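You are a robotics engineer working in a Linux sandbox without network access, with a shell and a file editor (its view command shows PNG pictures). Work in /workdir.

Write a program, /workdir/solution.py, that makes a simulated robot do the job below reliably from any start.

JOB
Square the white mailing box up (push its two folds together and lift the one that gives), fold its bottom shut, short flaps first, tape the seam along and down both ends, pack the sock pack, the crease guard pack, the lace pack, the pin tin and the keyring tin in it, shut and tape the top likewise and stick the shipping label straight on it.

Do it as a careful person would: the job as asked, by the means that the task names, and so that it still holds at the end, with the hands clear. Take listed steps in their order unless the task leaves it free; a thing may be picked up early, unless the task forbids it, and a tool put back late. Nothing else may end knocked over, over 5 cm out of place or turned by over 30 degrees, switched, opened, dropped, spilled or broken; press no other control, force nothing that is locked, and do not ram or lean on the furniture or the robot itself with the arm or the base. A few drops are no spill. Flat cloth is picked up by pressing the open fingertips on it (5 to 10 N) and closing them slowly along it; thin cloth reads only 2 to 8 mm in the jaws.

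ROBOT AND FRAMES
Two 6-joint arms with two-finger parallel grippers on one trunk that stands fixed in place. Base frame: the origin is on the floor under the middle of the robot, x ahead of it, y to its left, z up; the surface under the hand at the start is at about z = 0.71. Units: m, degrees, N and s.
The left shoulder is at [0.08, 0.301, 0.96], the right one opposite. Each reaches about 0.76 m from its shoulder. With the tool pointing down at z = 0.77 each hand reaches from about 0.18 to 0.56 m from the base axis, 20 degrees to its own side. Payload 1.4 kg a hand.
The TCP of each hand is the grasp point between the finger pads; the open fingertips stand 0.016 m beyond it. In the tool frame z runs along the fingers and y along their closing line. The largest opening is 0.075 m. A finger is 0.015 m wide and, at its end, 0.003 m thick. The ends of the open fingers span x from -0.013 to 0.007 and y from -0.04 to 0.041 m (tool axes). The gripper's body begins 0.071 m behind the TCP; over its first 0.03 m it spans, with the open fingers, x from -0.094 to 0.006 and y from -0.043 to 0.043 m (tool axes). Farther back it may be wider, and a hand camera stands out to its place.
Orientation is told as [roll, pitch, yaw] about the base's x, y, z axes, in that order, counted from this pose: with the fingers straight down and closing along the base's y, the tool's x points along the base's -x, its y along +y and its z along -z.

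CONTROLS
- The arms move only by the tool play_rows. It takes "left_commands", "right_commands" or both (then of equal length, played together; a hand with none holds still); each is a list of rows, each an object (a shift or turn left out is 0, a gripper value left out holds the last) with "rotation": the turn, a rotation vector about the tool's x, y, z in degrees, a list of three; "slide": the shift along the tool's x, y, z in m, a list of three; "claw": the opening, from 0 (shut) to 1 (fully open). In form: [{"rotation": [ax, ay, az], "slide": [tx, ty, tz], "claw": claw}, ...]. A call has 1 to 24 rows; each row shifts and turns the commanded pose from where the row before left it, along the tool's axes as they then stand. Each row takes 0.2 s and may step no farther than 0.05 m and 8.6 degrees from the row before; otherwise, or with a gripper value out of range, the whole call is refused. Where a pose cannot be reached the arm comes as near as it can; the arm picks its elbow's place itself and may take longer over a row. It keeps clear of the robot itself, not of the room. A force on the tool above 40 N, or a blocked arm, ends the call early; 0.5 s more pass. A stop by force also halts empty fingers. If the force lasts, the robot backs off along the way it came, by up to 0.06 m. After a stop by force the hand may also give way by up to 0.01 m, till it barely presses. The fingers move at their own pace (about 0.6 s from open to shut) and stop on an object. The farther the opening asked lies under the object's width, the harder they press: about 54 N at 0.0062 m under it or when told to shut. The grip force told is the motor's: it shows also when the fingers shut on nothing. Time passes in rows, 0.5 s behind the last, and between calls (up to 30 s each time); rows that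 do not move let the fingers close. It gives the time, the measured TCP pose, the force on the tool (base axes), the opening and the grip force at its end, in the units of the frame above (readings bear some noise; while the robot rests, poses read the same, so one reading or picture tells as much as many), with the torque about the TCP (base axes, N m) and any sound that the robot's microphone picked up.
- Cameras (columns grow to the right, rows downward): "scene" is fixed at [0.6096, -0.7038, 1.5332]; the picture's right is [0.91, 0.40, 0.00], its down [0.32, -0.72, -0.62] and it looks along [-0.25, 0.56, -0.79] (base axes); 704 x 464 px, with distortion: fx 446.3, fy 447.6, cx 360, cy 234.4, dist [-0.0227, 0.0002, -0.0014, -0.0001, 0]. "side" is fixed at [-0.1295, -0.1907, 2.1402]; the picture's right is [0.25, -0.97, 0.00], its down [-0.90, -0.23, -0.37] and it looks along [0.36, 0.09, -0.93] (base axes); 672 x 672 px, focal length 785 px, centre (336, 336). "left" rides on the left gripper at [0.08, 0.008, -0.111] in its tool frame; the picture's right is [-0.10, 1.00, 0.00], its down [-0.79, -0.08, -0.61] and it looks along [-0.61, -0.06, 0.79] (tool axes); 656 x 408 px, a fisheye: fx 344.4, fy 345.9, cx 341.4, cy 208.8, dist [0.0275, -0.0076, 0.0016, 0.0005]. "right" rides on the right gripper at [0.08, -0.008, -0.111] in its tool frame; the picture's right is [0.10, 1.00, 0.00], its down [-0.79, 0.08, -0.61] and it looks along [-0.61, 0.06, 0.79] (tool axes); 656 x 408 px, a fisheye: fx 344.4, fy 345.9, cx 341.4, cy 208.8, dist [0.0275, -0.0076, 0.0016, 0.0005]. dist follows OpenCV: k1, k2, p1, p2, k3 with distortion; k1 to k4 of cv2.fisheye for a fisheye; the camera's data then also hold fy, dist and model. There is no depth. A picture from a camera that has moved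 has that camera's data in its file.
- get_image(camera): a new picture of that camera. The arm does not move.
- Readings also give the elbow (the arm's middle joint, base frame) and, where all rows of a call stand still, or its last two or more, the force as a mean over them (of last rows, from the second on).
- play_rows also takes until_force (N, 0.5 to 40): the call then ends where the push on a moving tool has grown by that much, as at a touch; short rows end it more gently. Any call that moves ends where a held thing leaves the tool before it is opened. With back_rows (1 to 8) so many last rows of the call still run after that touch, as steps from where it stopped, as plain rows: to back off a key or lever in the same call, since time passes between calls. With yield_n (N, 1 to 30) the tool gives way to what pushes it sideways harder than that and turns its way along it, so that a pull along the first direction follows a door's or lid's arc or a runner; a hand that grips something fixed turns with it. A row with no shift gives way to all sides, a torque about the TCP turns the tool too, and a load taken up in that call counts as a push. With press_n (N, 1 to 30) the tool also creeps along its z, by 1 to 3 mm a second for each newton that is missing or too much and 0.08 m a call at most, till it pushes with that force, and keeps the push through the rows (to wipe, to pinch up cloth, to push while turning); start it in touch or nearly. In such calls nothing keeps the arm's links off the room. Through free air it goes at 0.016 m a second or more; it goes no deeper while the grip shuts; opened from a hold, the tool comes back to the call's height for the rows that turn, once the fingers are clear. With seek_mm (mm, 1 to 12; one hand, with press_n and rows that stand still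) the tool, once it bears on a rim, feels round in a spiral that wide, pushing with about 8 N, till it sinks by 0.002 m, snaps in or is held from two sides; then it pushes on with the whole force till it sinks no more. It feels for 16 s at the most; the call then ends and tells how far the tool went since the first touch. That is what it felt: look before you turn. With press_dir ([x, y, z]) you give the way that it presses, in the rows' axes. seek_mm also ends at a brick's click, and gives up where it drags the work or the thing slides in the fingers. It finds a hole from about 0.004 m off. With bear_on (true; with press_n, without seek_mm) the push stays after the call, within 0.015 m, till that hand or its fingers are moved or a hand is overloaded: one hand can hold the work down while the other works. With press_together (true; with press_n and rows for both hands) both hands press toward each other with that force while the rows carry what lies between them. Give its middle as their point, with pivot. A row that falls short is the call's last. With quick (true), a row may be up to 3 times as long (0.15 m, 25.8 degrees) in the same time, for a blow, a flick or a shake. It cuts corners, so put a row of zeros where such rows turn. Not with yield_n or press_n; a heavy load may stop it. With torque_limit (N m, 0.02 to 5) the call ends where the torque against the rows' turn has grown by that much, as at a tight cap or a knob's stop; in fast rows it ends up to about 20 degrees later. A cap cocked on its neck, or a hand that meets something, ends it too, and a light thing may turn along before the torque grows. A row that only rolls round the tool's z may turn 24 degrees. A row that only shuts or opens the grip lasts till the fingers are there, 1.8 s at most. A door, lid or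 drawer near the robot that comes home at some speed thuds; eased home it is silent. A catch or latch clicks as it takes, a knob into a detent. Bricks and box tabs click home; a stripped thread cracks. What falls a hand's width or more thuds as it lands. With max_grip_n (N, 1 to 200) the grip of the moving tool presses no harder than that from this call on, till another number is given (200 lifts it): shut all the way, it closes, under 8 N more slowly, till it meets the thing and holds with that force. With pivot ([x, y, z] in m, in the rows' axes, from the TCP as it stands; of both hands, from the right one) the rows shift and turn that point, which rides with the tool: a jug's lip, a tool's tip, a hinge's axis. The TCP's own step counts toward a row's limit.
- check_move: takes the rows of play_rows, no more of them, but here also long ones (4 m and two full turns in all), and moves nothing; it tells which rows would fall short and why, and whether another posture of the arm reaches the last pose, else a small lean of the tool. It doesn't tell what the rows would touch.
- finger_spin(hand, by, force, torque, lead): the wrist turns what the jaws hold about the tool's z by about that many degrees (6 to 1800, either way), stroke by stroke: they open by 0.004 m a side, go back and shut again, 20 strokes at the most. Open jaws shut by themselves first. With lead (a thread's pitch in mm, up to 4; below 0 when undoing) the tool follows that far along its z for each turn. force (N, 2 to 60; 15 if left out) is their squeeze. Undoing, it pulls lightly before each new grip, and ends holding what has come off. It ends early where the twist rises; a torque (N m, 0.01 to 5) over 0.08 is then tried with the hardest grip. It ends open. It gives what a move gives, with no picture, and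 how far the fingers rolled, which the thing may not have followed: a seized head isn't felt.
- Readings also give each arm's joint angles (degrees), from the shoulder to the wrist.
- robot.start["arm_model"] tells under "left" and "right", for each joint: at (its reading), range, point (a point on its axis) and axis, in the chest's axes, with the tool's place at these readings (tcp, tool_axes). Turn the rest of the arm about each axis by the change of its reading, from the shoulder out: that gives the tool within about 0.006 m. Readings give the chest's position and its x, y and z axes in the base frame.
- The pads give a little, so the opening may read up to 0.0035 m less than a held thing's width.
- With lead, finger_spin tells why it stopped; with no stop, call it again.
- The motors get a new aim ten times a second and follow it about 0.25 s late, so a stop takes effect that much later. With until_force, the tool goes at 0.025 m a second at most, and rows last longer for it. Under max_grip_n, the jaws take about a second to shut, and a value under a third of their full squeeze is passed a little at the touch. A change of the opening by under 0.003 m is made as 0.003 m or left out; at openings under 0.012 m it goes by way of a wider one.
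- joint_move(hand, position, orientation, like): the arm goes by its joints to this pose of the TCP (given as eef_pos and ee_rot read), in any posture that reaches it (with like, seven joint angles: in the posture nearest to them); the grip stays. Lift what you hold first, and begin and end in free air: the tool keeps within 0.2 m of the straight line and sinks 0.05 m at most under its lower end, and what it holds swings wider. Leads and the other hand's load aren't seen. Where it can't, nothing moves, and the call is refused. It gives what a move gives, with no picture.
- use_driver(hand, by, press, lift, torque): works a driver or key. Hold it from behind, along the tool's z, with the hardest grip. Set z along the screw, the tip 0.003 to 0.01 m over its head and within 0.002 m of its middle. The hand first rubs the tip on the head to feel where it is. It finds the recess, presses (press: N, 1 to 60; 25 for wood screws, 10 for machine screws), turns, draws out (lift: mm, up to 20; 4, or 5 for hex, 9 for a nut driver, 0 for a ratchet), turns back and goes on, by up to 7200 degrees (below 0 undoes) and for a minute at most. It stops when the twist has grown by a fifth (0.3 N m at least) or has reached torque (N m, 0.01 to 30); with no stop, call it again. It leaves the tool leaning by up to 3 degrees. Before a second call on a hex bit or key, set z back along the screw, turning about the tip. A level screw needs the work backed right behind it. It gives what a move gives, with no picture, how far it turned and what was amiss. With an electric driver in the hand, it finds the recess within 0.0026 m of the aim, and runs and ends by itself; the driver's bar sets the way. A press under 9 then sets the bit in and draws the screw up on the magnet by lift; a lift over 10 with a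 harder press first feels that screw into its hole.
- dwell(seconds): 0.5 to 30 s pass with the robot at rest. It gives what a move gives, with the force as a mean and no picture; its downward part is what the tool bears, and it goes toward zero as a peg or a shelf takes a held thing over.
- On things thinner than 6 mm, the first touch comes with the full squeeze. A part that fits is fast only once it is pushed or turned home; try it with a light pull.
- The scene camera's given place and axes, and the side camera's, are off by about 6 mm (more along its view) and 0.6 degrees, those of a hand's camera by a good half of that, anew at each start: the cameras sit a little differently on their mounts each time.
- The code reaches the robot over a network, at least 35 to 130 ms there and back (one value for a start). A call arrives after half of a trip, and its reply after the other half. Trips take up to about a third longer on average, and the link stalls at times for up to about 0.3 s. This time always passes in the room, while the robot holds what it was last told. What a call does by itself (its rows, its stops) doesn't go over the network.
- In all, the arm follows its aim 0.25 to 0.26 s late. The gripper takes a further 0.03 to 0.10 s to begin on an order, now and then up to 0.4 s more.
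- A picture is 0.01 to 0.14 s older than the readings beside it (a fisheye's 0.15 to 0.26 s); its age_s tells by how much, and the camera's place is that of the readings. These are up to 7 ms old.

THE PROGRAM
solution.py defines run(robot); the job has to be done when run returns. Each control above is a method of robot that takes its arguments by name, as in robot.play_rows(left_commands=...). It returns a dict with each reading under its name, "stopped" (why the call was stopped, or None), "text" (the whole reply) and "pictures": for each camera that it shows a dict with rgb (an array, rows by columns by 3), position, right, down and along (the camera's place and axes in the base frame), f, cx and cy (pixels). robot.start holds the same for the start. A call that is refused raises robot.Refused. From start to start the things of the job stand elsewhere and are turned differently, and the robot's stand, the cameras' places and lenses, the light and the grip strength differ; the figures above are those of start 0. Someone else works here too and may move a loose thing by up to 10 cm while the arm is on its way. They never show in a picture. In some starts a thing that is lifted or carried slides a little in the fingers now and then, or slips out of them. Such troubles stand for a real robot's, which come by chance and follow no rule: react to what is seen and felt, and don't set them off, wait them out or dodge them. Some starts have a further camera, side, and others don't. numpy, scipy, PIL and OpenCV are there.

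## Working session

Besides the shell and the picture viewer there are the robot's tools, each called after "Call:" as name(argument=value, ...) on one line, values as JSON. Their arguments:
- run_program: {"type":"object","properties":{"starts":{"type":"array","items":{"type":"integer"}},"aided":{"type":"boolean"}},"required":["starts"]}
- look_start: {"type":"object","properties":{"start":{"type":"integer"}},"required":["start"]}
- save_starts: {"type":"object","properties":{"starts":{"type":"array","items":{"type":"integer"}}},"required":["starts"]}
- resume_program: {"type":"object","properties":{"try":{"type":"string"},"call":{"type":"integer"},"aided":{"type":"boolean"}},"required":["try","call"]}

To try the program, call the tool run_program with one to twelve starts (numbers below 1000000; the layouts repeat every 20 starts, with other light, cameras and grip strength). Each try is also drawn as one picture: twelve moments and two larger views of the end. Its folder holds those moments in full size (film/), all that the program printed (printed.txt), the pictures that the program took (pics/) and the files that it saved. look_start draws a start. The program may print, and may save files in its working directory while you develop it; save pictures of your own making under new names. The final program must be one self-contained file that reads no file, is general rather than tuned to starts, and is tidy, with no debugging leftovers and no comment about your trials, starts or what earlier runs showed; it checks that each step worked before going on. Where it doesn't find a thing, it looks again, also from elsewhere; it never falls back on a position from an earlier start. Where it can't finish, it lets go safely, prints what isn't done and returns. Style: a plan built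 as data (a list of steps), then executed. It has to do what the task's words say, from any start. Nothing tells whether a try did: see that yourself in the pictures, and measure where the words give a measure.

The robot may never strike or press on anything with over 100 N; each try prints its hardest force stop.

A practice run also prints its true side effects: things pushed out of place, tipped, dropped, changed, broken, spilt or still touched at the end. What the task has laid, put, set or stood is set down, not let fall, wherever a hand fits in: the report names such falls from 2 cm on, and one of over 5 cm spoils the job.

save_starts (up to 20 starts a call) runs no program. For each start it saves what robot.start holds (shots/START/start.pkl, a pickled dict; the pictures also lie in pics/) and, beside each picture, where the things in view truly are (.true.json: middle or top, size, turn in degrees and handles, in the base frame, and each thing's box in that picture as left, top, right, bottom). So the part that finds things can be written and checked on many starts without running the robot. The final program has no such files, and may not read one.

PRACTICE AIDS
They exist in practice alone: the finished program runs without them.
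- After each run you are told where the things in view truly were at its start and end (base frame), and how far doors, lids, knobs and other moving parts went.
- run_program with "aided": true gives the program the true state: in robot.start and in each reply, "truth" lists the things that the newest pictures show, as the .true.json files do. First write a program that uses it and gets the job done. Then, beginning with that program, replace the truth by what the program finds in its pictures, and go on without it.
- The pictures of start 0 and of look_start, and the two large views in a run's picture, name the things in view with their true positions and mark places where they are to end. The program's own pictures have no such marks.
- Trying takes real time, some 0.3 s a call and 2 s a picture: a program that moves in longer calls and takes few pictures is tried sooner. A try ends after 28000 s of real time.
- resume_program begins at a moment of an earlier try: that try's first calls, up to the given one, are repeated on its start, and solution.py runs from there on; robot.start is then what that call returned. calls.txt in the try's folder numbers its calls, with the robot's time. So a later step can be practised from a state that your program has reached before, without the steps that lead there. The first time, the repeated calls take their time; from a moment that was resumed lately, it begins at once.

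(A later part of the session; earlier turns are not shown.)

```bash
cd /workdir; cat src/70_pack*
```

```text
# ---------------------------------------------------------------- packing

class Goods(NamedTuple):
    """A thing to pack, and its place on the floor of the box or on the thing under it."""
    colour: str
    size: tuple
    round: bool
    place: tuple
    under: str = None


# Two rows, as long as the hand fits in only lengthwise, and far enough right for the left flap to bend into the box.
GOODS = {'sock pack': Goods('blue', (0.115, 0.052, 0.038), False, (-0.012, -0.04)),
         'crease guard pack': Goods('green', (0.1, 0.05, 0.034), False, (-0.016, 0.022)),
         'lace pack': Goods('red', (0.085, 0.042, 0.026), False, (-0.002, 0.006), 'sock pack'),
         'pin tin': Goods('yellow', (0.05, 0.05, 0.026), True, (0.026, 0.002), 'crease guard pack'),
         'keyring tin': Goods('pale', (0.054, 0.054, 0.022), True, (-0.03, 0.002), 'crease guard pack')}
FLOOR = CARD - HEIGHT / 2
PACK_FORCE = 14


class Item(Thing):
    """One of the goods as it lies: z is up and x along its longer side."""

    def __init__(self, goods, on_its_side=False):
        self.goods, self.size, self.round = goods, np.array(goods.size)[[0, 2, 1] if on_its_side else [0, 1, 2]], goods.round
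        length, width, height = self.size
        parts = disc(width / 2, height) if goods.round else [Block(Pose(), self.size)]
        lines = [pieces(*ring(width / 2, z)) for z in (-height / 2, height / 2)] if goods.round else [parts[0].edges()]
        super().__init__(parts, lines, 0 if goods.round else 90, **{goods.colour: (ring(0.4 * width, 0) if goods.round else patch(length, width)) + height / 2 * Z})

    def guesses(self):
        """A pack may lie flat or on its side, and any of the goods on the ground or on another."""
        under = self.pose.p[2] - self.size[2] / 2
        levels = [under] + [level for level in (TABLE + 0.004, TABLE + 0.04) if abs(level - under) > 0.008]
        items = [self] if self.round else [self, Item(self.goods, self.size[1] == self.goods.size[1])]
        return [item.at(Pose((*self.pose.p[:2], level + item.size[2] / 2), self.pose.R)) for level in levels for item in items]

    def likelihood(self, blocks):
        """It neither floats nor pierces another thing."""
        gaps = distances(blocks, self.pose(np.vstack([-self.size[2] / 2 * Z, times(np.linspace(-0.4, 0.4, 25) * self.size[0], X)])))
        return 1 if gaps[0] < 0.01 and gaps[1:].min() > 0.001 else 0.4

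    def paint(self):
        halo = ring(0.5, 0) / (1 if self.round else 2 * np.abs(ring(0.5, 0)).max(axis=1, keepdims=True))
        return super().paint() + [(*self.spots, self.pose(halo * (self.size + 0.02) - self.size / 2 * Z), -1)]

    def balls(self):
        radius = self.size[1:].max() / 2
        return np.column_stack([times(np.linspace(-1, 1, 3) * (self.size[0] / 2 - radius), X), np.full(3, radius)])


def plan_packing(bench, name, spot):
    """The left hand's grasp in a thing's axes, and the hand's poses down to a spot in the box.

    A slanting hand holds a pack only by its edges, so it slants no more than it must to reach it. A tin may dip as it is laid."""
    item, box, arm = bench.things[name], bench.box, bench.body.arms['left']
    length, width, height = item.size
    blocks, walls = bench.obstacles(name), box.blocks(0.08)
    goods = other_goods(bench, name)
    beside = [block for block in goods if box.pose.inverse()(block.pose.p)[2] > spot[2]]
    rises, gape = vec(0.215 - spot[2] + FLOOR, 0.12, 0.05, 0), opening(bench, name)

    def on_edge(angle):
        return height / 2 * cos(angle) + width / 2 * np.abs(sin(angle))

    def plan(rows):
        spin, pitch, slant, along, flip, skew, lean, shift, aside, reach = rows.T[..., None]
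        spin = spin if item.round else 180 * (np.abs(spin) > 90)
        slant = np.sign(slant) * np.maximum(np.abs(slant) - 10, 0)
        slant, dip = (0 * slant, slant) if item.round else (slant, 0 * slant)
        depth = np.minimum(0.022 + 0.02 * np.abs(sin(slant)), height - 0.003 - 0.01 * np.abs(sin(pitch)) - 0.033 * np.abs(sin(slant)))
        grasp = Pose(R=rz(spin)) @ tip_at(triple(along * (length - width), 0, height / 2 - depth), rx(slant) @ tool_axes(0, pitch))
        axes = rx(-lean) @ rz(skew + 180 * (flip > 0)) @ ry(dip) @ rz(-spin)
        laid = box.pose @ Pose(spot + triple(shift, aside, on_edge(np.hypot(lean, dip)) + rises), axes) @ grasp
        outward = cross(unit((box.pose.p - shoulder('left')) * (1, 1, 0)), Z)
        tilts = turn(times(reach * vec(1, 0.3, 0, 0), outward).reshape(-1, 3)).reshape(laid.R.shape[:1] + (4, 3, 3))
        return grasp, Pose(laid.p, tilts @ laid.R)

    def score(rows):
        grasp, laid = plan(rows)
        taking, laying = arm.roughly((item.pose @ grasp).shifted(times(vec(0.07, 0), Z))), arm.roughly(laid)
        hand, inside = bench.balls('left', taking, gape), bench.balls('left', laying, width + 0.004)
        thing = Balls((laid[:, 3:] @ grasp.inverse())(item.balls()[:, :3])[:, None], np.full(3, width / 2))
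        margins = [joint_margin(taking) / 10, hand.without_tips().clear_of(blocks) / 0.012, hand.clear_of(goods) / 0.008,
                   hand.clear_of(ROBOT_BLOCKS) / 0.012 - 0.9,
                   joint_margin(laying) / 10, inside.without_tips().clear_of(walls) / 0.009, inside.clear_of(ROBOT_BLOCKS) / 0.012 - 0.9,
                   inside.clear_of(goods) / 0.006 + 0.5, thing.clear_of(beside) / 0.006]
        cost = np.abs(rows) @ vec(0, 0.008, 0.015 if item.round else 0.04, 0.3, 0, 0.02, 0.008 if spot[2] == FLOOR else 0.02, 25, 25, 0.003)
        return np.minimum(np.concatenate(margins, axis=1).min(axis=1), 1.2) - cost

    high = vec(180, 25, 38, 0.3, 1, 5, 22, 0.008, 0.01, 35)
    best, margin = max((search(score, np.r_[-high[:-1], 0], high, count=900, rounds=9) for _ in range(2)), key=lambda found: found[1])
    note('packing', name, (best * (1, 1, 1, 1, 1, 1, 1, 1000, 1000, 1)).round(1), margin) #DEV
    if margin < -1.5:
        raise Failed(f'no way to take the {name} and lay it in the box')
    grasp, laid = plan(best[None])
    return grasp[0, 0], laid[0]


def other_goods(bench, name):
    return [block for other in GOODS if other != name for block in bench.things[other].blocks()]


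def opening(bench, name):
    """How far the fingers open for a thing: less, if they have to find the gap between it and its neighbour."""
    item = bench.things[name]
    return min(item.size[1] + np.clip(distances(other_goods(bench, name), item.points()).min() - 0.003, 0.012, 0.025), 0.075)


def spot_for(bench, name):
    """Where the middle of a thing's underside is to be, in the axes of the box. It follows a thing under it only as far as the hand has room."""
    goods = GOODS[name]
    if goods.under is None:
        return vec(*goods.place, FLOOR)
    under, planned, leeway = bench.things[goods.under], vec(*GOODS[goods.under].place), 0.016 / (1 + bench.attempt)
    *place, level = bench.box.pose.inverse()(under.pose.p)
    return vec(*np.clip(place, planned - leeway, planned + leeway) + goods.place, level + under.size[2] / 2)


def take_item(bench, name, grasp):
    body, item = bench.body, bench.things[name]
    taken = item.pose @ grasp
    bench.travel({'left': taken.shifted(0.06 * Z)}, claw=opening(bench, name))
    confirm(bench, name)
    body.move({'left': taken.shifted(0.03 * Z)})
    body.settle(['left'])
    body.move({'left': taken}, step=0.01)
    body.grip(['left'], 0, PACK_FORCE)
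    bench.load('left', Load(name, grasp, item.size[1], item.balls(), contact=grasp(TIP)))
    bench.keep_hold('left')
    body.must(body.move({'left': taken.shifted(0.07 * Z)}, step=0.015))
    bench.keep_hold('left')


def set_item_down(bench, path, lying):
    """Lower the thing in the left hand along poses, let go of it, and rise the same way."""
    body, load = bench.body, bench.loads['left']
    for pose in path[1:-1]:
        body.must(body.move({'left': pose}, step=0.018))
    body.settle(['left'])
    body.move({'left': path[-1]}, step=0.008, rest=1)
    note('laid', body.arms['left'].width, body.arms['left'].miss * 1000) #DEV
    body.grip(['left'], load.width + 0.01)
    bench.load('left', None)
    bench.things[load.name] = bench.things[load.name].at(lying)
    for pose in path[-2::-1]:
        body.move({'left': pose}, step=0.02)


def put_item_back(bench):
    load = bench.loads['left']
    lying = bench.things[load.name].pose
    path = [(lying @ load.grip).shifted(rise * Z) for rise in (0.07, 0.02, 0)]
    bench.travel({'left': path[0]})
    set_item_down(bench, path, lying)


def pack(name, bench):
    spot, box = spot_for(bench, name), bench.box
    grasp, laid = plan_packing(bench, name, spot)
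    bench.retire(['right'])
    take_item(bench, name, grasp)
    bench.travel({'left': laid[0]})
    bench.body.settle(['left'], 0.003)
    confirm(bench, 'box')
    bench.keep_hold('left')
    lying, height = laid[3] @ grasp.inverse(), bench.things[name].size[2]
    set_item_down(bench, list(laid), Pose((*lying((0, 0, -height / 2))[:2], box.pose(spot)[2] + height / 2), rz(heading(lying.axis(0)))))


def is_packed(name, bench):
    return not bench.holder(name) and np.all(np.abs(bench.box.pose.inverse()(bench.things[name].pose.p)) < vec(LENGTH, WIDTH, HEIGHT) / 2)
```

```bash
cd /workdir; cat dev/t43.py; echo ------; cat dev/t42.py; echo -----; cat src/50_moves.py
```

```text
exec(open('/workdir/dev/sim.py').read())
for k in sys.argv[1:]:
    th=layout(int(k.strip('m'))); b=new_bench(th); b.things=dict(th); b.homes={n:t.pose for n,t in th.items()}
    if 'm' in k: b.things['sock pack']=th['sock pack'].at(th['sock pack'].pose.shifted((-.029,.014,0)))
    box=Box(Pose(R=rz(90))).folded(SHORT_SIDES+LONG_SIDES,90.,-1); sp=work_spot(b,box); b.box=box.at(box.resting(sp.p,sp.R)); CUR['lim']=9
    t=time.process_time(); dry_job(None,'sock','keyring',b); import re
    print(k,'%.0fs'%(time.process_time()-t),' | '.join((lambda m:'%s s%.0f p%.0f l%.0f m%.1f'%(m[1],*np.array(m[2].split(),float)[[2,1,6]],float(m[3])))(re.search(r'packing (\w\w).*\[(.*)\] (\S+)',o)) if 'packing' in o else o for o in OUT),flush=True)
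------
exec(open('/workdir/dev/sim.py').read())
for k in range(20):
    th=layout(k); b=new_bench(th); b.things=dict(th); del b.things['box']; arm=b.body.arms['left']; out=[]
    for name in list(GOODS)[:3]:
        item=b.things.pop(name); L,Wd,H=item.size; blocks=b.obstacles(); goods=[bl for o in GOODS if o in b.things for bl in b.things[o].blocks()]; res=[]
        for slants in ([0],[-4,4],[-8,8],[-12,12]):
            spin,pitch,along,sl=[a.ravel()[:,None] for a in np.meshgrid([0,180],np.arange(-25,26,5.),[-.3,-.15,0,.15,.3],np.array(slants,float))]
            depth=np.minimum(.022,H-.003-.01*np.abs(sin(pitch)))
            P=item.pose@Pose(R=rx(sl)@rz(spin))@tip_at(triple(along*(L-Wd),0,H/2-depth),tool_axes(0,pitch))
            q=arm.roughly(P.shifted(times(vec(.07,0),Z))); hand=b.balls('left',q,opening(item))
            M=np.array([joint_margin(q).min(1)/10,hand.without_tips().clear_of(blocks).min(1)/.012,hand.clear_of(goods).min(1)/.008,hand.clear_of(ROBOT_BLOCKS).min(1)/.012-.9])
            i=M.min(0).argmax(); res.append('%.1f%s'%(M[:,i].min(),'jbgR'[M[:,i].argmin()]))
            if M[:,i].min()>.9: break
        out.append('%s (%.2f,%.2f,%.0f) %s'%(name[:2],*item.pose.p[:2],heading(item.pose.axis(0)),' '.join(res)))
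    print(k,' | '.join(out))
-----


# ---------------------------------------------------------------- the workplace and free moves in it

GUN, FEEDER, BOARDS = 'tape gun', 'label feeder', ('prize board', 'work board')


class Load(NamedTuple):
    """A thing in a hand. The hand's grip, balls that fill the thing, and its two points are told in its own axes."""
    name: str
    grip: Pose
    width: float
    balls: np.ndarray
    weight: float = 0.0
    centre: np.ndarray = 0 * Z
    contact: np.ndarray = 0 * Z

    def fills(self, arm):
        return abs(arm.width - self.width + 0.001) < 0.006


class Bench:
    """The robot with what it knows of its workplace."""

    def __init__(self, body):
        self.body = body
        self.things = {}
        self.homes = {}
        self.loads = dict.fromkeys(HANDS)
        self.gun_hold = None
        self.labelled = False
        self.attempt = 0

    @property
    def box(self):
        return self.things['box']

    @box.setter
    def box(self, box):
        self.things['box'] = box

    def holder(self, name):
        return next((hand for hand, load in self.loads.items() if load and load.name == name), None)

    def load(self, hand, load):
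        """From now on the hand carries this load, or none."""
        arm = self.body.arms[hand]
        target, self.loads[hand] = arm.target, load
        arm.carried, arm.contact = ([(load.grip.inverse()(load.centre), -load.weight * Z)], load.grip.inverse()(load.contact)) if load else ([], TIP)
        arm.goal = arm.solve(target, arm.push)[:6]

    def obstacles(self, *without):
        return ROBOT_BLOCKS + [block for name, thing in self.things.items() if name not in without and not self.holder(name) for block in thing.blocks()]

    def balls(self, hand, q=None, width=None):
        """The arm with what it holds, where it stands unless joint angles are given."""
        arm, load = self.body.arms[hand], self.loads[hand]
        held = load and np.column_stack([load.grip.inverse()(load.balls[:, :3]), load.balls[:, 3]])
        return arm_balls(arm, arm.goal if q is None else q, arm.width if width is None else width, held)

    def idle(self, hand):
        """The arm as it would stand at rest."""
        return self.balls(hand, self.body.arms[hand].roughly(placed(hand, *REST)))

    def route(self, hand, goal, other):
        """A free path of joint angles to `goal`, straight or by way of two detours."""
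        start, blocks = self.body.arms[hand].goal, self.obstacles()
        share = np.linspace(0, 1, 31)
        tents = np.array([np.interp(share, (0, 1 / 3, 2 / 3, 1), peak) for peak in ((0, 1, 0, 0), (0, 0, 1, 0))]).T

        def paths(detours):
            return start + share[:, None] * (goal - start) + tents @ detours.reshape(-1, 2, 6)

        def room(q):
            balls = self.balls(hand, q)
            return np.minimum(balls.clear_of(blocks), balls.apart_from(other) - 0.01)

        first, last = room(np.array([start, goal])) - 0.002
        wanted = np.minimum(0.032, np.minimum(first + 0.09 * share, last + 0.09 * (1 - share)))

        def score(detours):
            q = paths(detours)
            lack = np.maximum(wanted - room(q), np.maximum(-1.5 - joint_margin(q), 0) / 100).clip(0).max(axis=1)
            return -lack - np.abs(detours).mean(axis=1) * 1e-4

        detours = np.zeros(12)
        if score(detours[None])[0] < 0:
            span = np.tile(vec(35, 40, 50, 50, 40, 40), 2)
            detours, best = search(score, -span, span, count=120)
            if best < -0.02:
                raise Failed(f'the {hand} hand finds no free way')
        path, pace = paths(detours)[0], JOINT_PACE * (0.7 if self.holder(GUN) == hand else 1)
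        effort = np.cumsum(np.r_[0, np.max(np.abs(np.diff(path, axis=0)) / pace, axis=1) + 1e-6])
        at = np.linspace(0, effort[-1], int(np.ceil(effort[-1])) + 1)[1:]
        return np.column_stack([np.interp(at, effort, column) for column in path.T] + [0 * at] * 3)

    def travel(self, targets, claw=None, rest=0):
        """Bring the hands to poses in free air, together where they stay apart. Fingers shut first and open last."""
        body = self.body
        goals = {hand: body.states(hand, [pose])[0, :6] for hand, pose in targets.items()}
        wanted = {hand: 0 if self.loads[hand] else body.arms[hand].width if claw is None else for_hand(claw, hand) for hand in targets}
        narrow = {hand: min(width, body.arms[hand].width) for hand, width in wanted.items()}
        for hand, width in narrow.items():
            body.arms[hand].width, body.arms[hand].trim = width, np.zeros(6)
        standing = {hand: self.balls(hand) for hand in HANDS}
        order = sorted(goals, key=lambda hand: -self.balls(hand, goals[hand]).apart_from(standing[OTHER[hand]]))
        paths = {}
        for hand in order:
            paths[hand] = self.route(hand, goals[hand], standing[OTHER[hand]])
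            standing[hand] = self.balls(hand, goals[hand])
        turns = [{hand: path} for hand, path in paths.items()]
        if len(paths) == 2:
            left, right = (self.balls(hand, stretched([body.arms[hand].state, *paths[hand]], 30)[:, :6]) for hand in HANDS)
            if left.apart_from(right).min() > min(0.04, standing['left'].apart_from(standing['right']) - 0.002):
                turns = [paths]
        for moves in turns:
            body.must(body.play(moves, claw=None if claw is None else narrow, rest=rest * (wanted == narrow)))
        if wanted != narrow:
            body.stay(targets, claw=wanted, rest=3)

    def retire(self, hands=HANDS):
        self.travel({hand: placed(hand, *REST) for hand in hands})

    def keep_hold(self, hand):
        """Fails if the fingers show that they no longer have the load, which is then to be sought below them."""
        load = self.loads[hand]
        if not load.fills(self.body.arms[hand]):
            self.load(hand, None)
            if load.name in self.things:
                thing, lost = self.things[load.name], self.body.pose(hand) @ load.grip.inverse()
                self.things[load.name] = thing.at(Pose((*lost.p[:2], thing.pose.p[2]), rz(heading(lost.axis(0)))))
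            raise Failed(f'the {load.name} is not in the {hand} hand')

    def back_off(self):
        """Get the hands out of whatever they touch, keeping what they carry."""
        body = self.body
        body.call('dwell', seconds=0.5)
        for hand, arm in body.arms.items():
            with suppress(Failed):
                if self.loads[hand]:
                    self.keep_hold(hand)
            body.stay([hand], claw=None if self.loads[hand] else max(arm.width + 0.012, 0.03), rest=3)
        for hand in HANDS:
            back = Z if self.loads[hand] else unit(0.3 * Z - body.goal(hand).axis(2))
            for distance in 0.05, 0.025:
                with suppress(Failed):
                    if self.balls(hand).clear_of(self.obstacles()) < 0.04:
                        body.withdraw({hand: distance * back})

    def posture(self, hand, poses, boxes, axes, freedom, width=0.0, others=None, push=0 * Z):
        """The tool axes that leave the arm most room in `poses(axes)`, which are shared out among some states of the box.

        They differ from `axes` by no more than the angles of `freedom` about the tool's y, x and z. The command for a push
        lies well beyond the true pose, and the robot wants that clear of its trunk too."""
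        arm, room = self.body.arms[hand], self.obstacles('box')
        scenes = [box.blocks() for box in boxes]
        others = self.balls(OTHER[hand]) if others is None else others

        def turned(rows):
            return axes @ ry(rows[..., 0]) @ rx(rows[..., 1]) @ rz(rows[..., 2])

        def score(rows):
            q = arm.roughly(poses(turned(rows)[:, None]))
            balls = self.balls(hand, q, width)
            rest = balls.without_tips()
            parts = np.split(rest.centres, len(scenes), axis=1)
            own = np.hstack([Balls(part, rest.radii).clear_of(scene) for part, scene in zip(parts, scenes)])
            command = q - arm.load(q, push) / STIFFNESS
            margins = (joint_margin(q) / 12, rest.clear_of(room) / 0.02, own / 0.008, balls.apart_from(others) / 0.025,
                       joint_margin(command) / 6, self.balls(hand, command, width).clear_of(ROBOT_BLOCKS) / 0.012 - 0.8)
            return np.minimum(np.min(np.broadcast_arrays(*margins), axis=(0, 2)), 1) - np.hypot(rows[:, 0], rows[:, 1]) / 100 - np.abs(rows[:, 2]) / 1000

        best, margin = search(score, -np.array(freedom), freedom, count=100)
        note('posture', hand, best.round(), margin) #DEV
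        if margin < -0.8:
            raise Failed(f'the {hand} hand finds no posture for its work')
        return turned(best)
```

```bash
cd /workdir; cat src/40_room.py
```

```text
# ---------------------------------------------------------------- shapes of the box, the arms and the room

CARD, BOARD, FLAT = 0.0035, 0.006, 178.0
LENGTH, WIDTH, HEIGHT, FLAP = 0.24, 0.17, 0.101, 0.0865
LEFT, RIGHT, NEAR, FAR = (1, 0), (-1, 0), (0, 1), (0, -1)
SHORT_SIDES, LONG_SIDES = (LEFT, RIGHT), (NEAR, FAR)
DECK, END, TAPE = (HEIGHT + CARD) / 2, LENGTH / 2 + CARD, 0.047
# Places along the seam, which runs on down both ends.
SEAM = np.arange(-END - 0.03, END + 0.031, 0.005)


def pieces(*corners):
    """A line through these corners, cut into short pieces, each with its two ends."""
    stops = [np.linspace(a, b, 2 + int(np.linalg.norm(np.subtract(b, a)) / 0.009)) for a, b in zip(corners, corners[1:])]
    return np.vstack([np.stack([line[:-1], line[1:]], axis=1) for line in stops])


def ring(radius, z):
    angles = np.linspace(0, 360, 25)
    return triple(radius * cos(angles), radius * sin(angles), z)


def patch(length, width, count=5):
    """Points spread over a rectangle round the origin."""
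    shares = (np.arange(count) + 0.5) / count - 0.5
    return triple(length * shares[:, None], width * shares, 0).reshape(-1, 3)


def outline(length, width):
    return pieces(*triple(vec(1, 1, -1, -1, 1) * length / 2, vec(1, -1, -1, 1, 1) * width / 2, 0))


class Block:
    def __init__(self, pose, size):
        self.pose, self.half = pose, np.array(size, float) / 2

    def moved(self, pose):
        return Block(pose @ self.pose, 2 * self.half)

    def points(self, spacing=0.03):
        counts = 2 + (2 * self.half / spacing).astype(int)
        return self.pose(triple(*np.meshgrid(*map(np.linspace, -self.half, self.half, counts))).reshape(-1, 3))

    def edges(self):
        faces = [outline(*2 * self.half[:2]) + end * self.half * Z for end in (-1, 1)]
        posts = [pieces(self.half * (x, y, -1), self.half * (x, y, 1)) for x in (-1, 1) for y in (-1, 1)]
        return self.pose(np.vstack(faces + posts))


def block_between(low, high):
    return Block(Pose((np.array(low) + high) / 2), np.array(high) - low)


def distances(blocks, points, most=0.11):
    """Signed distance of each point from the nearest block, as far as it is below `most`."""
    columns = np.ascontiguousarray(points.reshape(-1, 3).T, np.float32)
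    nearest = np.full(columns.shape[1], most)
    for block in blocks:
        place, extent = np.float32([block.pose.p, np.abs(block.pose.R) @ block.half + most])
        near = np.flatnonzero(np.abs(columns[2] - place[2]) < extent[2])
        for k in 1, 0:
            near = near[np.abs(columns[k, near] - place[k]) < extent[k]]
        beyond = np.abs(block.pose.R.T @ (columns[:, near] - place[:, None])) - block.half[:, None]
        nearest[near] = np.minimum(nearest[near], np.sqrt(np.sum(np.maximum(beyond, 0) ** 2, axis=0)) + np.minimum(beyond.max(axis=0), 0))
    return nearest.reshape(points.shape[:-1])


def disc(radius, height):
    """Blocks that fill an upright cylinder."""
    return [Block(Pose(R=rz(angle)), (1.83 * radius, 0.76 * radius, height)) for angle in (0, 45, 90, 135)]


def hidden(blocks, eye, points):
    """Which points the blocks hide from the eye."""
    if not blocks:
        return np.zeros(len(points), bool)
    places, axes, halves = (np.array(column)[:, None] for column in zip(*((block.pose.p, block.pose.R, block.half - 0.0005) for block in blocks)))
    start, way = (eye - places) @ axes[:, 0], (points - eye) @ axes[:, 0] + 1e-12
    middle, spread = -start / way, np.abs(halves / way)
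    return np.any(np.maximum((middle - spread).max(axis=-1), 0) < np.minimum((middle + spread).min(axis=-1), 0.997), axis=0)


class Thing:
    """Something rigid: its pose and, in its own axes, blocks that fill it, the edges it shows, and spots of each of its colours.

    It is searched for within `turning` degrees of its heading, and taken as found from the first `least_quality` on
    where it is expected, from the second on elsewhere."""
    least_quality = 0.09, 0.17

    def __init__(self, parts, lines=(), turning=90, **spots):
        self.pose, self.parts, self.lines, self.turning, self.spots = Pose(), parts, lines, turning, spots

    def guesses(self):
        """The ways in which it may lie, the expected one first."""
        return [self]

    def likelihood(self, blocks):
        """How well its place agrees with what else is there."""
        return 1

    def edges(self):
        return self.pose(np.vstack(self.lines))

    def paint(self):
        """Colours with spots that have them (1) or lack them (-1)."""
        return [(colour, self.pose(spots), 1) for colour, spots in self.spots.items()]

    def at(self, pose):
        other = copy(self)
        other.pose = pose
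        return other

    def blocks(self):
        return [part.moved(self.pose) for part in self.parts]

    def points(self):
        return np.vstack([block.points() for block in self.blocks()])


class Box(Thing):
    """The mailing box. Its pose lies in its middle, with x along the length and z through the open ends.

    A side is (±1, 0) for a short wall and (0, ±1) for a long one; an end is -1 or 1, along z.
    `corner` is the angle between the walls, and a flap's angle is 0 when it is straight and 90 when it is shut.
    `bare` tells the places of the upper seam that have no tape yet."""
    turning, least_quality = 50, (0.06, 0.09)

    def __init__(self, pose, corner=90.0):
        self.pose, self.corner, self.top_end, self.bare = pose, corner, 1, np.ones(len(SEAM), bool)
        self.flaps = {(side, end): 0.0 for side in SHORT_SIDES + LONG_SIDES for end in (-1, 1)}

    @property
    def top(self):
        """The direction in which the top of the box points."""
        return self.top_end * self.pose.axis(2)

    def folded(self, sides, angle, end=1):
        other = copy(self)
        other.flaps = {**self.flaps, **{(side, end): angle for side in sides}}
        return other

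    def sheared(self, corner):
        other = copy(self)
        other.corner = corner
        return other

    def with_bare(self, bare):
        other = copy(self)
        other.bare = bare
        return other

    def is_shut(self, end=1):
        return min(self.flaps[side, end] for side in LONG_SIDES) > 75

    def upright(self):
        """The same box, told with its z up if it stands on its head."""
        if self.pose.R[2, 2] > -0.7:
            return self
        other = Box(self.pose @ Pose(R=rx(180)), 180 - self.corner)
        other.flaps = {(side, end): self.flaps[(side[0], -side[1]), -end] for side, end in self.flaps}
        other.top_end = -self.top_end
        return other

    def resting(self, centre, R):
        """Its pose when it has these axes and touches the table."""
        return Pose((*centre[:2], TABLE - self.at(Pose(R=R)).points()[:, 2].min()), R)

    def guesses(self):
        """Standing, its flaps may be a stage behind or ahead; lying with both ends open, it may have any corner."""
        if self.top[0] > 0.7:
            others = [self.sheared(corner) for corner in (FLAT - 10, 145.0, 120.0, 95.0) if abs(corner - self.corner) > 12]
            return [self] + [box.at(box.resting(box.pose.p, box.pose.R)) for box in others]
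        stages = [self.folded(SHORT_SIDES, short).folded(LONG_SIDES, long) for short, long in ((0.0, 0.0), (90.0, 0.0), (90.0, 53.0), (90.0, 90.0))]
        gaps = [sum(abs(stage.flaps[key] - angle) for key, angle in self.flaps.items()) for stage in stages]
        return [self] + [stage for stage, gap in zip(stages, gaps) if 25 < gap < 200 and self.pose.R[2, 2] > 0.7]

    def likelihood(self, blocks):
        """Lying with both ends open, it springs back toward flat and never stays far past square."""
        return 0.5 if self.top[0] > 0.7 and self.corner < 80 else 1

    def tippings(self):
        """The box as it is, and tipped over either way."""
        tipped = sorted((self.sheared(90.0).at(self.pose @ Pose(R=rx(angle))) for angle in (90, -90)), key=lambda box: box.top @ (Z - X))
        return [self] + [box.at(box.resting(box.pose.p, box.pose.R)).upright() for box in tipped]

    def wall(self, side):
        """The middle of a wall's inner face, with x along the wall and y outward; its length and its height."""
        across = vec(cos(self.corner), sin(self.corner), 0)
        along = across * side[0] if side[0] else -X * side[1]
        centre = side[0] * LENGTH / 2 * X + side[1] * WIDTH / 2 * across
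        frame = Pose(centre, np.column_stack([-along, cross(Z, -along), Z]))
        return self.pose @ frame, WIDTH if side[0] else LENGTH, HEIGHT - 2 * CARD * abs(side[0])

    def flap(self, side, end, angle=None):
        """The middle of a flap's crease, with x along the crease, y outward and z toward the flap's edge."""
        frame, _, height = self.wall(side)
        angle = self.flaps[side, end] if angle is None else angle
        return frame @ Pose((0, CARD / 2, end * height / 2), ry(90 - 90 * end) @ rx(angle))

    def blocks(self, thick=CARD):
        """The walls and flaps, thickened outward if wanted."""
        out = []
        for side in SHORT_SIDES + LONG_SIDES:
            frame, length, height = self.wall(side)
            out.append(Block(frame @ Pose(thick / 2 * Y), (length, thick, height)))
            out += [Block(self.flap(side, end) @ Pose((0, (thick - CARD) / 2, FLAP / 2)), (length, thick, FLAP)) for end in (-1, 1)]
        return out

    def edges(self):
        """Tape hides the seam and shows its own borders."""
        lines = self.pose.inverse()(self.card_edges().reshape(-1, 3)).reshape(-1, 2, 3)
        for end in filter(self.is_shut, (-1, 1)):
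            strip = pieces(*triple(vec(-1, -1, 1, 1) * (END + 0.001), 0, end * (DECK + vec(-0.04, 0.001, 0.001, -0.04))))
            strip, (along, across, up) = strip[np.interp(strip[:, 0, 0], SEAM, self.bare) * end < 0.5], lines.mean(axis=1).T
            covered = (np.abs(across) < TAPE / 2) & (end * up > DECK - 0.015) & (np.interp(along, SEAM, self.bare) * end < 0.5)
            lines = np.vstack([lines[~covered], strip - TAPE / 2 * Y, strip + TAPE / 2 * Y])
        return self.pose(lines)

    def card_edges(self):
        lines = []
        for side in SHORT_SIDES + LONG_SIDES:
            frame, length, height = self.wall(side)
            flaps = {end: self.flap(side, end) for end in (-1, 1)}
            rim = pieces(*triple(vec(-1, -1, 1, 1) * length / 2, 0, vec(0, FLAP, FLAP, 0)))
            lines += [frame(pieces((x, y, -height / 2), (x, y, height / 2))) for x in (-length / 2, length / 2) for y in (0, CARD)]
            lines += [flap(rim + y * Y) for flap in flaps.values() for y in (-CARD / 2, CARD / 2)]
            lines += [flap(pieces((-length / 2, CARD / 2, 0), (length / 2, CARD / 2, 0))) for end, flap in flaps.items() if abs(self.flaps[side, end]) > 15]
        return np.vstack(lines)

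    def paint(self):
        faces = [(block.pose, patch(2 * block.half[0], 2 * block.half[2], 3)[:, [0, 2, 1]]) for block in self.blocks()]
        return [('pale', np.vstack([pose(spots + y * Y) for pose, spots in faces for y in (-CARD / 2, CARD / 2)]), 1)]


PLATFORM_FRONT = 0.168
ROBOT_BLOCKS = [block_between((-0.2, -0.433, 0.782), (PLATFORM_FRONT, 0.433, 0.858)), block_between((-0.2, -0.08, 0.7), (0.08, 0.08, 1.7)),
                *(Block(Pose(shoulder(hand) - 0.03 * Z), (0.13, 0.13, 0.15)) for hand in HANDS)]
# Balls that fill the hand, as x, y, z in the tool's axes and a radius; a finger's y counts from its pad.
FINGER_BALLS = np.array([(-0.009, 0.001, 0.012, 0.004), (0.003, 0.001, 0.012, 0.004), (-0.014, 0.005, -0.006, 0.006),
                         (0.002, 0.005, -0.006, 0.006), (-0.027, 0.01, -0.03, 0.01), (-0.002, 0.01, -0.03, 0.01),
                         (-0.073, 0.017, -0.06, 0.014), (-0.04, 0.017, -0.06, 0.014), (-0.006, 0.017, -0.06, 0.014)])
HAND_BALLS = np.array([(x, y, -0.085, 0.016) for x in (-0.08, -0.044, -0.008) for y in (-0.03, 0.03)]
                      + [(-0.044, 0, z, 0.033) for z in (-0.11, -0.14, -0.175)] + [(x, 0, -0.11, 0.013) for x in (0.01, 0.03, 0.05)]
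                      + [(0.08, 0, -0.111, 0.023)])
TIP_BALLS = 8


class Balls:
    """Balls that fill a thing: their centres, for one or many of its poses, and their radii."""

    def __init__(self, centres, radii):
        self.centres, self.radii = centres, radii

    def without_tips(self):
        return Balls(self.centres[..., TIP_BALLS:, :], self.radii[TIP_BALLS:])

    def seen_from(self, pose):
        back = pose.inverse()
        return Balls(self.centres @ np.swapaxes(back.R, -1, -2) + back.p[..., None, :], self.radii)

    def clear_of(self, blocks):
        return np.min(distances(blocks, self.centres) - self.radii, axis=-1)

    def hide(self, eye, points):
        """Which points the balls hide from the eye; those round the eye itself do not count."""
        way, toward = points - eye, self.centres - eye
        nearest = times(np.clip(toward @ way.T / dot(way, way), 0, 1), way) - toward[:, None]
        return np.any((dot(nearest, nearest) < self.radii[:, None] ** 2)[np.linalg.norm(toward, axis=1) > self.radii + 0.012], axis=0)

    def apart_from(self, other):
        a, b = self.centres, other.centres
        squares = dot(a, a)[..., None] + dot(b, b)[..., None, :] - 2 * a @ np.swapaxes(b, -1, -2)
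        return np.min(np.sqrt(np.maximum(squares, 0)) - self.radii[:, None] - other.radii, axis=(-1, -2))


def arm_balls(arm, q, width, held=None):
    """An arm from the fingertips to the elbow, with the balls of a held thing (tool axes and radius)."""
    tool, points, axes = chain(arm.hand, q + arm.offsets)
    fingers = np.repeat(FINGER_BALLS + (0, width / 2, 0, 0), 2, axis=0)
    fingers[::2, 1] *= -1
    hand = np.vstack([fingers, HAND_BALLS] + ([] if held is None else [held]))
    elbow, wrist, neck = (points[..., k:k + 1, :] for k in (2, 3, 4))
    centres = np.concatenate([hand[:, :3] @ np.swapaxes(tool.R, -1, -2) + tool.p[..., None, :],
                              neck + 0.066 * SIDE[arm.hand] * axes[..., 4:5, :], (neck + wrist) / 2,
                              wrist + np.linspace(0, 1, 6)[:, None] * (elbow - wrist)], axis=-2)
    return Balls(centres @ arm.base.R.T + arm.base.p, np.concatenate([hand[:, 3], [0.04, 0.04], np.full(6, 0.046)]))


def touching(point, inward, R, width=0.0):
    """The tool pose whose fingertips, centred on a point of a surface, just touch that surface."""
    reach = 0.01 * np.abs(dot(R[..., 0], inward)) + (width / 2 + 0.003) * np.abs(dot(R[..., 1], inward))
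    return Pose(point - rotated(R, TIP) - times(reach, inward), R)


CHANCE = np.random.default_rng(0)


def search(score, low, high, count=500, rounds=7):
    """The parameters between low and high with the best score, and that score. score takes rows of parameters."""
    low, high = np.array(low, float), np.array(high, float)
    tried = CHANCE.uniform(low, high, (3 * count, len(low)))
    scores = score(tried)
    for k in range(rounds):
        best = np.argsort(-scores)[:max(3, 24 >> k)]
        fresh = tried[CHANCE.choice(best, count)] + CHANCE.normal(size=(count, len(low))) * (high - low) * 0.12 * 0.68 ** k
        fresh = np.clip(fresh, low, high)
        tried, scores = np.vstack([tried[best], fresh]), np.concatenate([scores[best], score(fresh)])
    return tried[np.argmax(scores)], scores.max()
```

```bash
cd /workdir; cat dev/sim.py; cat src/90_plan.py
```

```text
# offline perfect robot on any layout
exec(open('/workdir/dev/env.py').read()); exec(open('/workdir/dev/layouts.py').read())
class Nominal:
    offsets=np.zeros(6); base=Pose()
    def __init__(s,h): s.hand=h
W={}; CUR={}
def low(k,v): W[k]=min(W.get(k,999),float(np.min(v)))
LIM={'j':4,'k':9,'r':5,'a':5}
def report():
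    s=' '.join('%s %.0f'%kv for kv in sorted(W.items()) if kv[1]<LIM[kv[0][0]]); W.clear(); return s
_play=Body.play; _commands=Body.commands
def play(s,goals,claw=None,**kw):
    b=CUR['b']; count=max(len(x) for x in goals.values()); B={}; aim=DEV.get('aim','')
    if claw is not None:
        for h in goals: s.arms[h].width=s.robot.w[h]=s.robot.stop(h,claw[h] if isinstance(claw,dict) else claw)
    for h,a in s.arms.items():
        q=stretched([a.state,*goals.get(h,[a.state])],count)[:,:6]; B[h]=b.balls(h,q)
        if h in goals:
            skip=['box','table']+[n for n in b.things if n in aim or (n==FEEDER and 'label' in aim)]
            own=arm_balls(a,q,a.width); low('j'+h[0],joint_margin(q))
            for n,t in b.things.items():
                if n not in skip and not b.holder(n) and not (n in GOODS and 'stick' in aim): low('r'+h[0]+':'+n.split()[0],1000*(B[h] if 'pack' not in aim and 'gun' not in aim else own).without_tips().clear_of(t.blocks()))
    if 1:
        ap=1000*B['left'].apart_from(B['right']); low('apart',ap)
        if ap.min()<-5 and 'gun' not in aim: OUT.append('   apart %.0f in '%ap.min()+'>'.join(f.name for f in traceback.extract_stack()[-6:-1]))
    return _play(s,goals,claw,**kw)
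def commands(s,h,st):
    out=_commands(s,h,st); P=Pose([p.p for p in out],np.array([p.R for p in out]))
    B=arm_balls(Nominal(h),inverse(h,P),s.arms[h].width); d=distances(ROBOT_BLOCKS,B.centres)-B.radii; i=np.unravel_index(d.argmin(),d.shape); low('k%s%d@%.2f'%(h[0],i[1],round(B.centres[i][2]*20)/20),1000*d.min()); return out
Body.play=play; Body.commands=commands
class Dry:
    Refused=KeyError
    def __init__(s,bench): s.b=bench; s.t=0; s.w={h:0.075 for h in HANDS}; s.n=0; bench.body.robot=s
    def stop(s,h,w):
        aim=DEV.get('aim',''); l=s.b.loads[h]
        if l: return max(w,l.width-.001)
        if 'gun' in aim: return max(w,.05 if h=='left' and CUR.get('hold')==BY_THE_ROLL else .022)
        for n,g in GOODS.items():
            if n in aim: return max(w,g.size[1]-.001)
        return w
    def reply(s):
        r={'stopped':None,'heard':'snap' if any(abs(np.hypot(*a.push[:2])-3.5)<.1 for a in s.b.body.arms.values()) else 'rip'}; s.n+=1
        for h,a in s.b.body.arms.items():
            P=forward(h,a.goal); e=Rotation.from_matrix(P.R@np.diag([-1.,1,-1])).as_euler('xyz',degrees=True)
            r.update({h+'_eef_pos':P.p,h+'_ee_rot':e,h+'_joint angles':np.insert(a.goal,2,0),h+'_width':s.w[h],h+'_ft_force':-a.push,h+'_ft_torque':0*Z})
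        return r
    def play_rows(s,**kw): s.t+=0.6+0.2*max(len(kw.get(h+'_commands',[])) for h in HANDS); return s.reply()
    def dwell(s,seconds): s.t+=seconds; return s.reply()
_gg=grip_gun
def grip_gun(b,gun,hold): CUR['hold']=hold; _gg(b,gun,hold)
_tg=[0]
def tip_gap(body): _tg[0]-=0.003; return _tg[0]
def glance(*a): return []
def layout(k,raw=False):
    T=layout_truth(k); L=T['shipping label']; lab=Pose(L['centre'],rz(L['yaw']+90))
    a=np.array([(.445,.37,0),(.35,.375,0),(.26,.38,0),(.405,.25,0),(.29,.255,0)])-(.35,.325,0); have=[i for i,n in enumerate(ITEMS) if n in T]
    bb=np.array([T[ITEMS[i]]['centre'] for i in have])*(1,1,0); a=a[have]; a0,b0=a-a.mean(0),bb-bb.mean(0)
    yaw=angle_of((a0*b0).sum(),cross(a0,b0)[:,2].sum()); board=Pose(bb.mean(0)-rz(yaw)@a.mean(0)+.713*Z,rz(yaw))
    sh=np.round(((lab.p[:2]-(.37,-.512))+(board.p[:2]-(.35,.325)))/2/.05)*.05
    mk=lambda P,yaw,size=None:dict(centre=P,yaw=yaw,size=size); y=L['yaw']
    T.update({'prize board':mk(board.p,yaw-90,(.25,.3,.006)),'tan work board':mk(lab((-.005,.072,-.078)),y,(.29,.35,.006)),'red tape gun':mk(lab((-.007,.147,-.046)),y+90),
              'mailing box leaflet':mk(vec(.603+sh[0],.03+sh[1],.843),-90)})
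    T.update(EXTRA.get(k,{}))
    return T if raw else {n:true_thing(n,T) for n in ALL()}
EXTRA=pload('/workdir/dev/extra.pkl') if os.path.exists('/workdir/dev/extra.pkl') else {}
def survey(body): return []
def take_stock(sights): return dict(CUR['things'])
def fit(sights,thing,*a,**k): return thing
def judge(sights,thing,blocks,doubt=1): return Finding(thing,100.,100.)
def locate(sights,guesses,*a): return Finding(guesses[0],100.,100.)
def read_box(s,f,bl): return Finding(f.thing.folded(SHORT_SIDES+LONG_SIDES,90.) if 'seam' in DEV['aim'] else f.thing,100.,100.)
def tape_along(*a): return -np.ones(len(SEAM))
def shares(*a): return [0.4]
def glance(*a): return []
_viewpoint=viewpoint
def viewpoint(b,hand,points,az,el,others):
    try: P=_viewpoint(b,hand,points,az,el,others)
    except Failed: OUT.append('NO VIEW %s %s'%(DEV['aim'],hand)); raise
    c=P@b.body.arms[hand].mount; L=b.body.lenses[hand]; d=c.p-(points.min(0)+points.max(0))/2; bl=b.obstacles()
    CUR.setdefault('views',[]).append((DEV['aim'],hand,az,el,heading(d),angle_of(np.hypot(*d[:2]),d[2]),np.linalg.norm(d),sample(L.free,L.pixels(c.inverse()(points))).mean(),b.box.pose.inverse()(c.p))); return P
def new_bench(things):
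    start=pickle.load(open('/workdir/shots/0/start.pkl','rb'))
    class R: pass
    r=R(); r.start=start; body=Body(r)
    for h,a in body.arms.items():
        a.mount=a.reading.inverse()@View(h,start['pictures'][h]).pose; a.goal=a.solve(placed(h,*REST))[:6]; a.q=a.goal; a.aim=forward(h,a.goal)
    b=CUR['b']=Bench(body); Dry(b); DEV.update(aim=''); CUR['things']=things; W.clear(); return b
OUT=[]
def begin(b,aim):
    r=report()
    if r: OUT.append('%s: %s'%(DEV['aim'],r))
    DEV['aim']=aim; CUR['acts']=CUR.get('acts',[])+[aim]
def note(*a,look=0,cams=0,verbose=0):
    if a[0] in('clamp','posture','packing','meet') and a[-1]<CUR.get('lim',0.1) or CUR.get('talk'): OUT.append('   %s| '%DEV['aim']+' '.join(map(fmt,a)))
def dry_job(things,first=None,last=None,b=None):
    b=b or new_bench(things); OUT.clear(); CUR['acts']=[]; aims=[st.aim for st in PLAN]; index=lambda t:next(i for i,a in enumerate(aims) if t in a)
    for st in PLAN[index(first) if first else 0:index(last)+1 if last else None]:
        try: achieve(b,st._replace(tries=2 if st.act is roll_box else 1))
        except Failed as e: OUT.append('STOPPED %s'%e); break
    begin(b,'end'); return b


# ---------------------------------------------------------------- the plan

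class Step(NamedTuple):
    """An aim, the action that reaches it, the look that follows, the test of what was seen, and what must hold before."""
    aim: str
    act: Callable
    look: Callable
    reached: Callable
    needs: tuple = ()
    tries: int = 4


GUN_HOME = Step('put the tape gun back', return_gun, look_at_gun, gun_is_home)
IN_PLACE = Step('set the box on the work spot', shift_box, look_at_box, box_is_placed, (GUN_HOME,))
FLAT_IN_PLACE = Step('draw the flat box to the work spot', drag_flat_box, look_at_box, flat_box_is_placed)
SQUARE = Step('square the box up', square_box, look_at_box, box_is_square, (FLAT_IN_PLACE,), tries=7)
LABEL_READY = Step('take the label', take_label, look_at_feeder, lambda bench: bench.holder('label'))


def turning(aim, reached, *needs):
    return Step(aim, roll_box, partial(look_at_box, tipped=True), reached, needs, tries=6)


def taping_half(end, hand):
    gun = Step(f'take the tape gun in the {hand} hand', partial(fetch_gun, TAPING[hand]), look_at_gun, partial(gun_is_held, TAPING[hand]))
    return Step(f'tape the {hand} half of the {end} seam', partial(tape_half, hand), look_at_box, partial(is_taped, [hand]), (IN_PLACE, gun))


def taping_steps(end):
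    long_flaps = Step(f'fold the long {end} flaps', fold_long_flaps, look_at_box, partial(flaps_are_past, LONG_SIDES, 42), (IN_PLACE,))
    halves = taping_half(end, 'left'), taping_half(end, 'right')
    return [long_flaps, Step(f'tape the whole {end} seam', Bench.retire, look_at_box, partial(is_taped, HANDS), (*halves, GUN_HOME), tries=3)]


PLAN = [
    Step('find the things on the table', survey_table, lambda bench: None, lambda bench: bench.homes, tries=2),
    SQUARE,
    turning('turn the box bottom up', lambda bench: bench.box.top[2] < -0.9, SQUARE),
    Step('fold the short bottom flaps', partial(fold_short_flaps, OVER_BEND), look_at_box, partial(flaps_are_past, SHORT_SIDES, 84), (IN_PLACE,)),
    *taping_steps('bottom'),
    turning('tip the box on its side', lambda bench: bench.box.top[2] > -0.5),
    turning('turn the box top up', lambda bench: bench.box.top[2] > 0.9),
    *(Step(f'pack the {name}', partial(pack, name), partial(look_at_item, name), partial(is_packed, name), (IN_PLACE,), tries=5) for name in GOODS),
    Step('fold the short top flaps', partial(fold_short_flaps, 105.0), look_at_box,
         lambda bench: flaps_are_past([LEFT], 84, bench) and flaps_are_past([RIGHT], 50, bench), (IN_PLACE,)),
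    Step('tuck the far flap over the short ones', tuck_far_flap, look_at_box, partial(flaps_are_past, [FAR], 20), (IN_PLACE,)),
    *taping_steps('top'),
    Step('stick the label on', stick_label, look_at_label, lambda bench: bench.labelled, (IN_PLACE, LABEL_READY), tries=3),
]


def achieve(bench, step):
    """Act and look until the step's aim is seen to be reached."""
    for attempt in range(step.tries):
        if step.reached(bench):
            return
        for need in step.needs:
            bench.attempt = attempt
            achieve(bench, need)
        bench.attempt = attempt
        begin(bench, step.aim) #DEV
        try:
            step.act(bench)
        except Failed as trouble:
            print(f'{step.aim}: {trouble}')
            bench.back_off()
        step.look(bench)
    if not step.reached(bench):
        raise Failed(f'could not {step.aim}')


def clear_hands(bench):
    """Set down what the hands still hold, and take them away from the work."""
    for attempt in range(2):
        with suppress(Failed):
            if attempt:
                bench.back_off()
            if bench.holder(GUN):
                return_gun(bench)
            if bench.loads['left']:
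                put_item_back(bench)
            bench.retire()
            return


def run(robot):
    bench = Bench(Body(robot))
    for done, step in enumerate(PLAN):
        try:
            achieve(bench, step)
        except (Failed, robot.Refused) as trouble:
            print(f'Stopped: {trouble}. Not done: {"; ".join(rest.aim for rest in PLAN[done:])}.')
            break
    clear_hands(bench)
```

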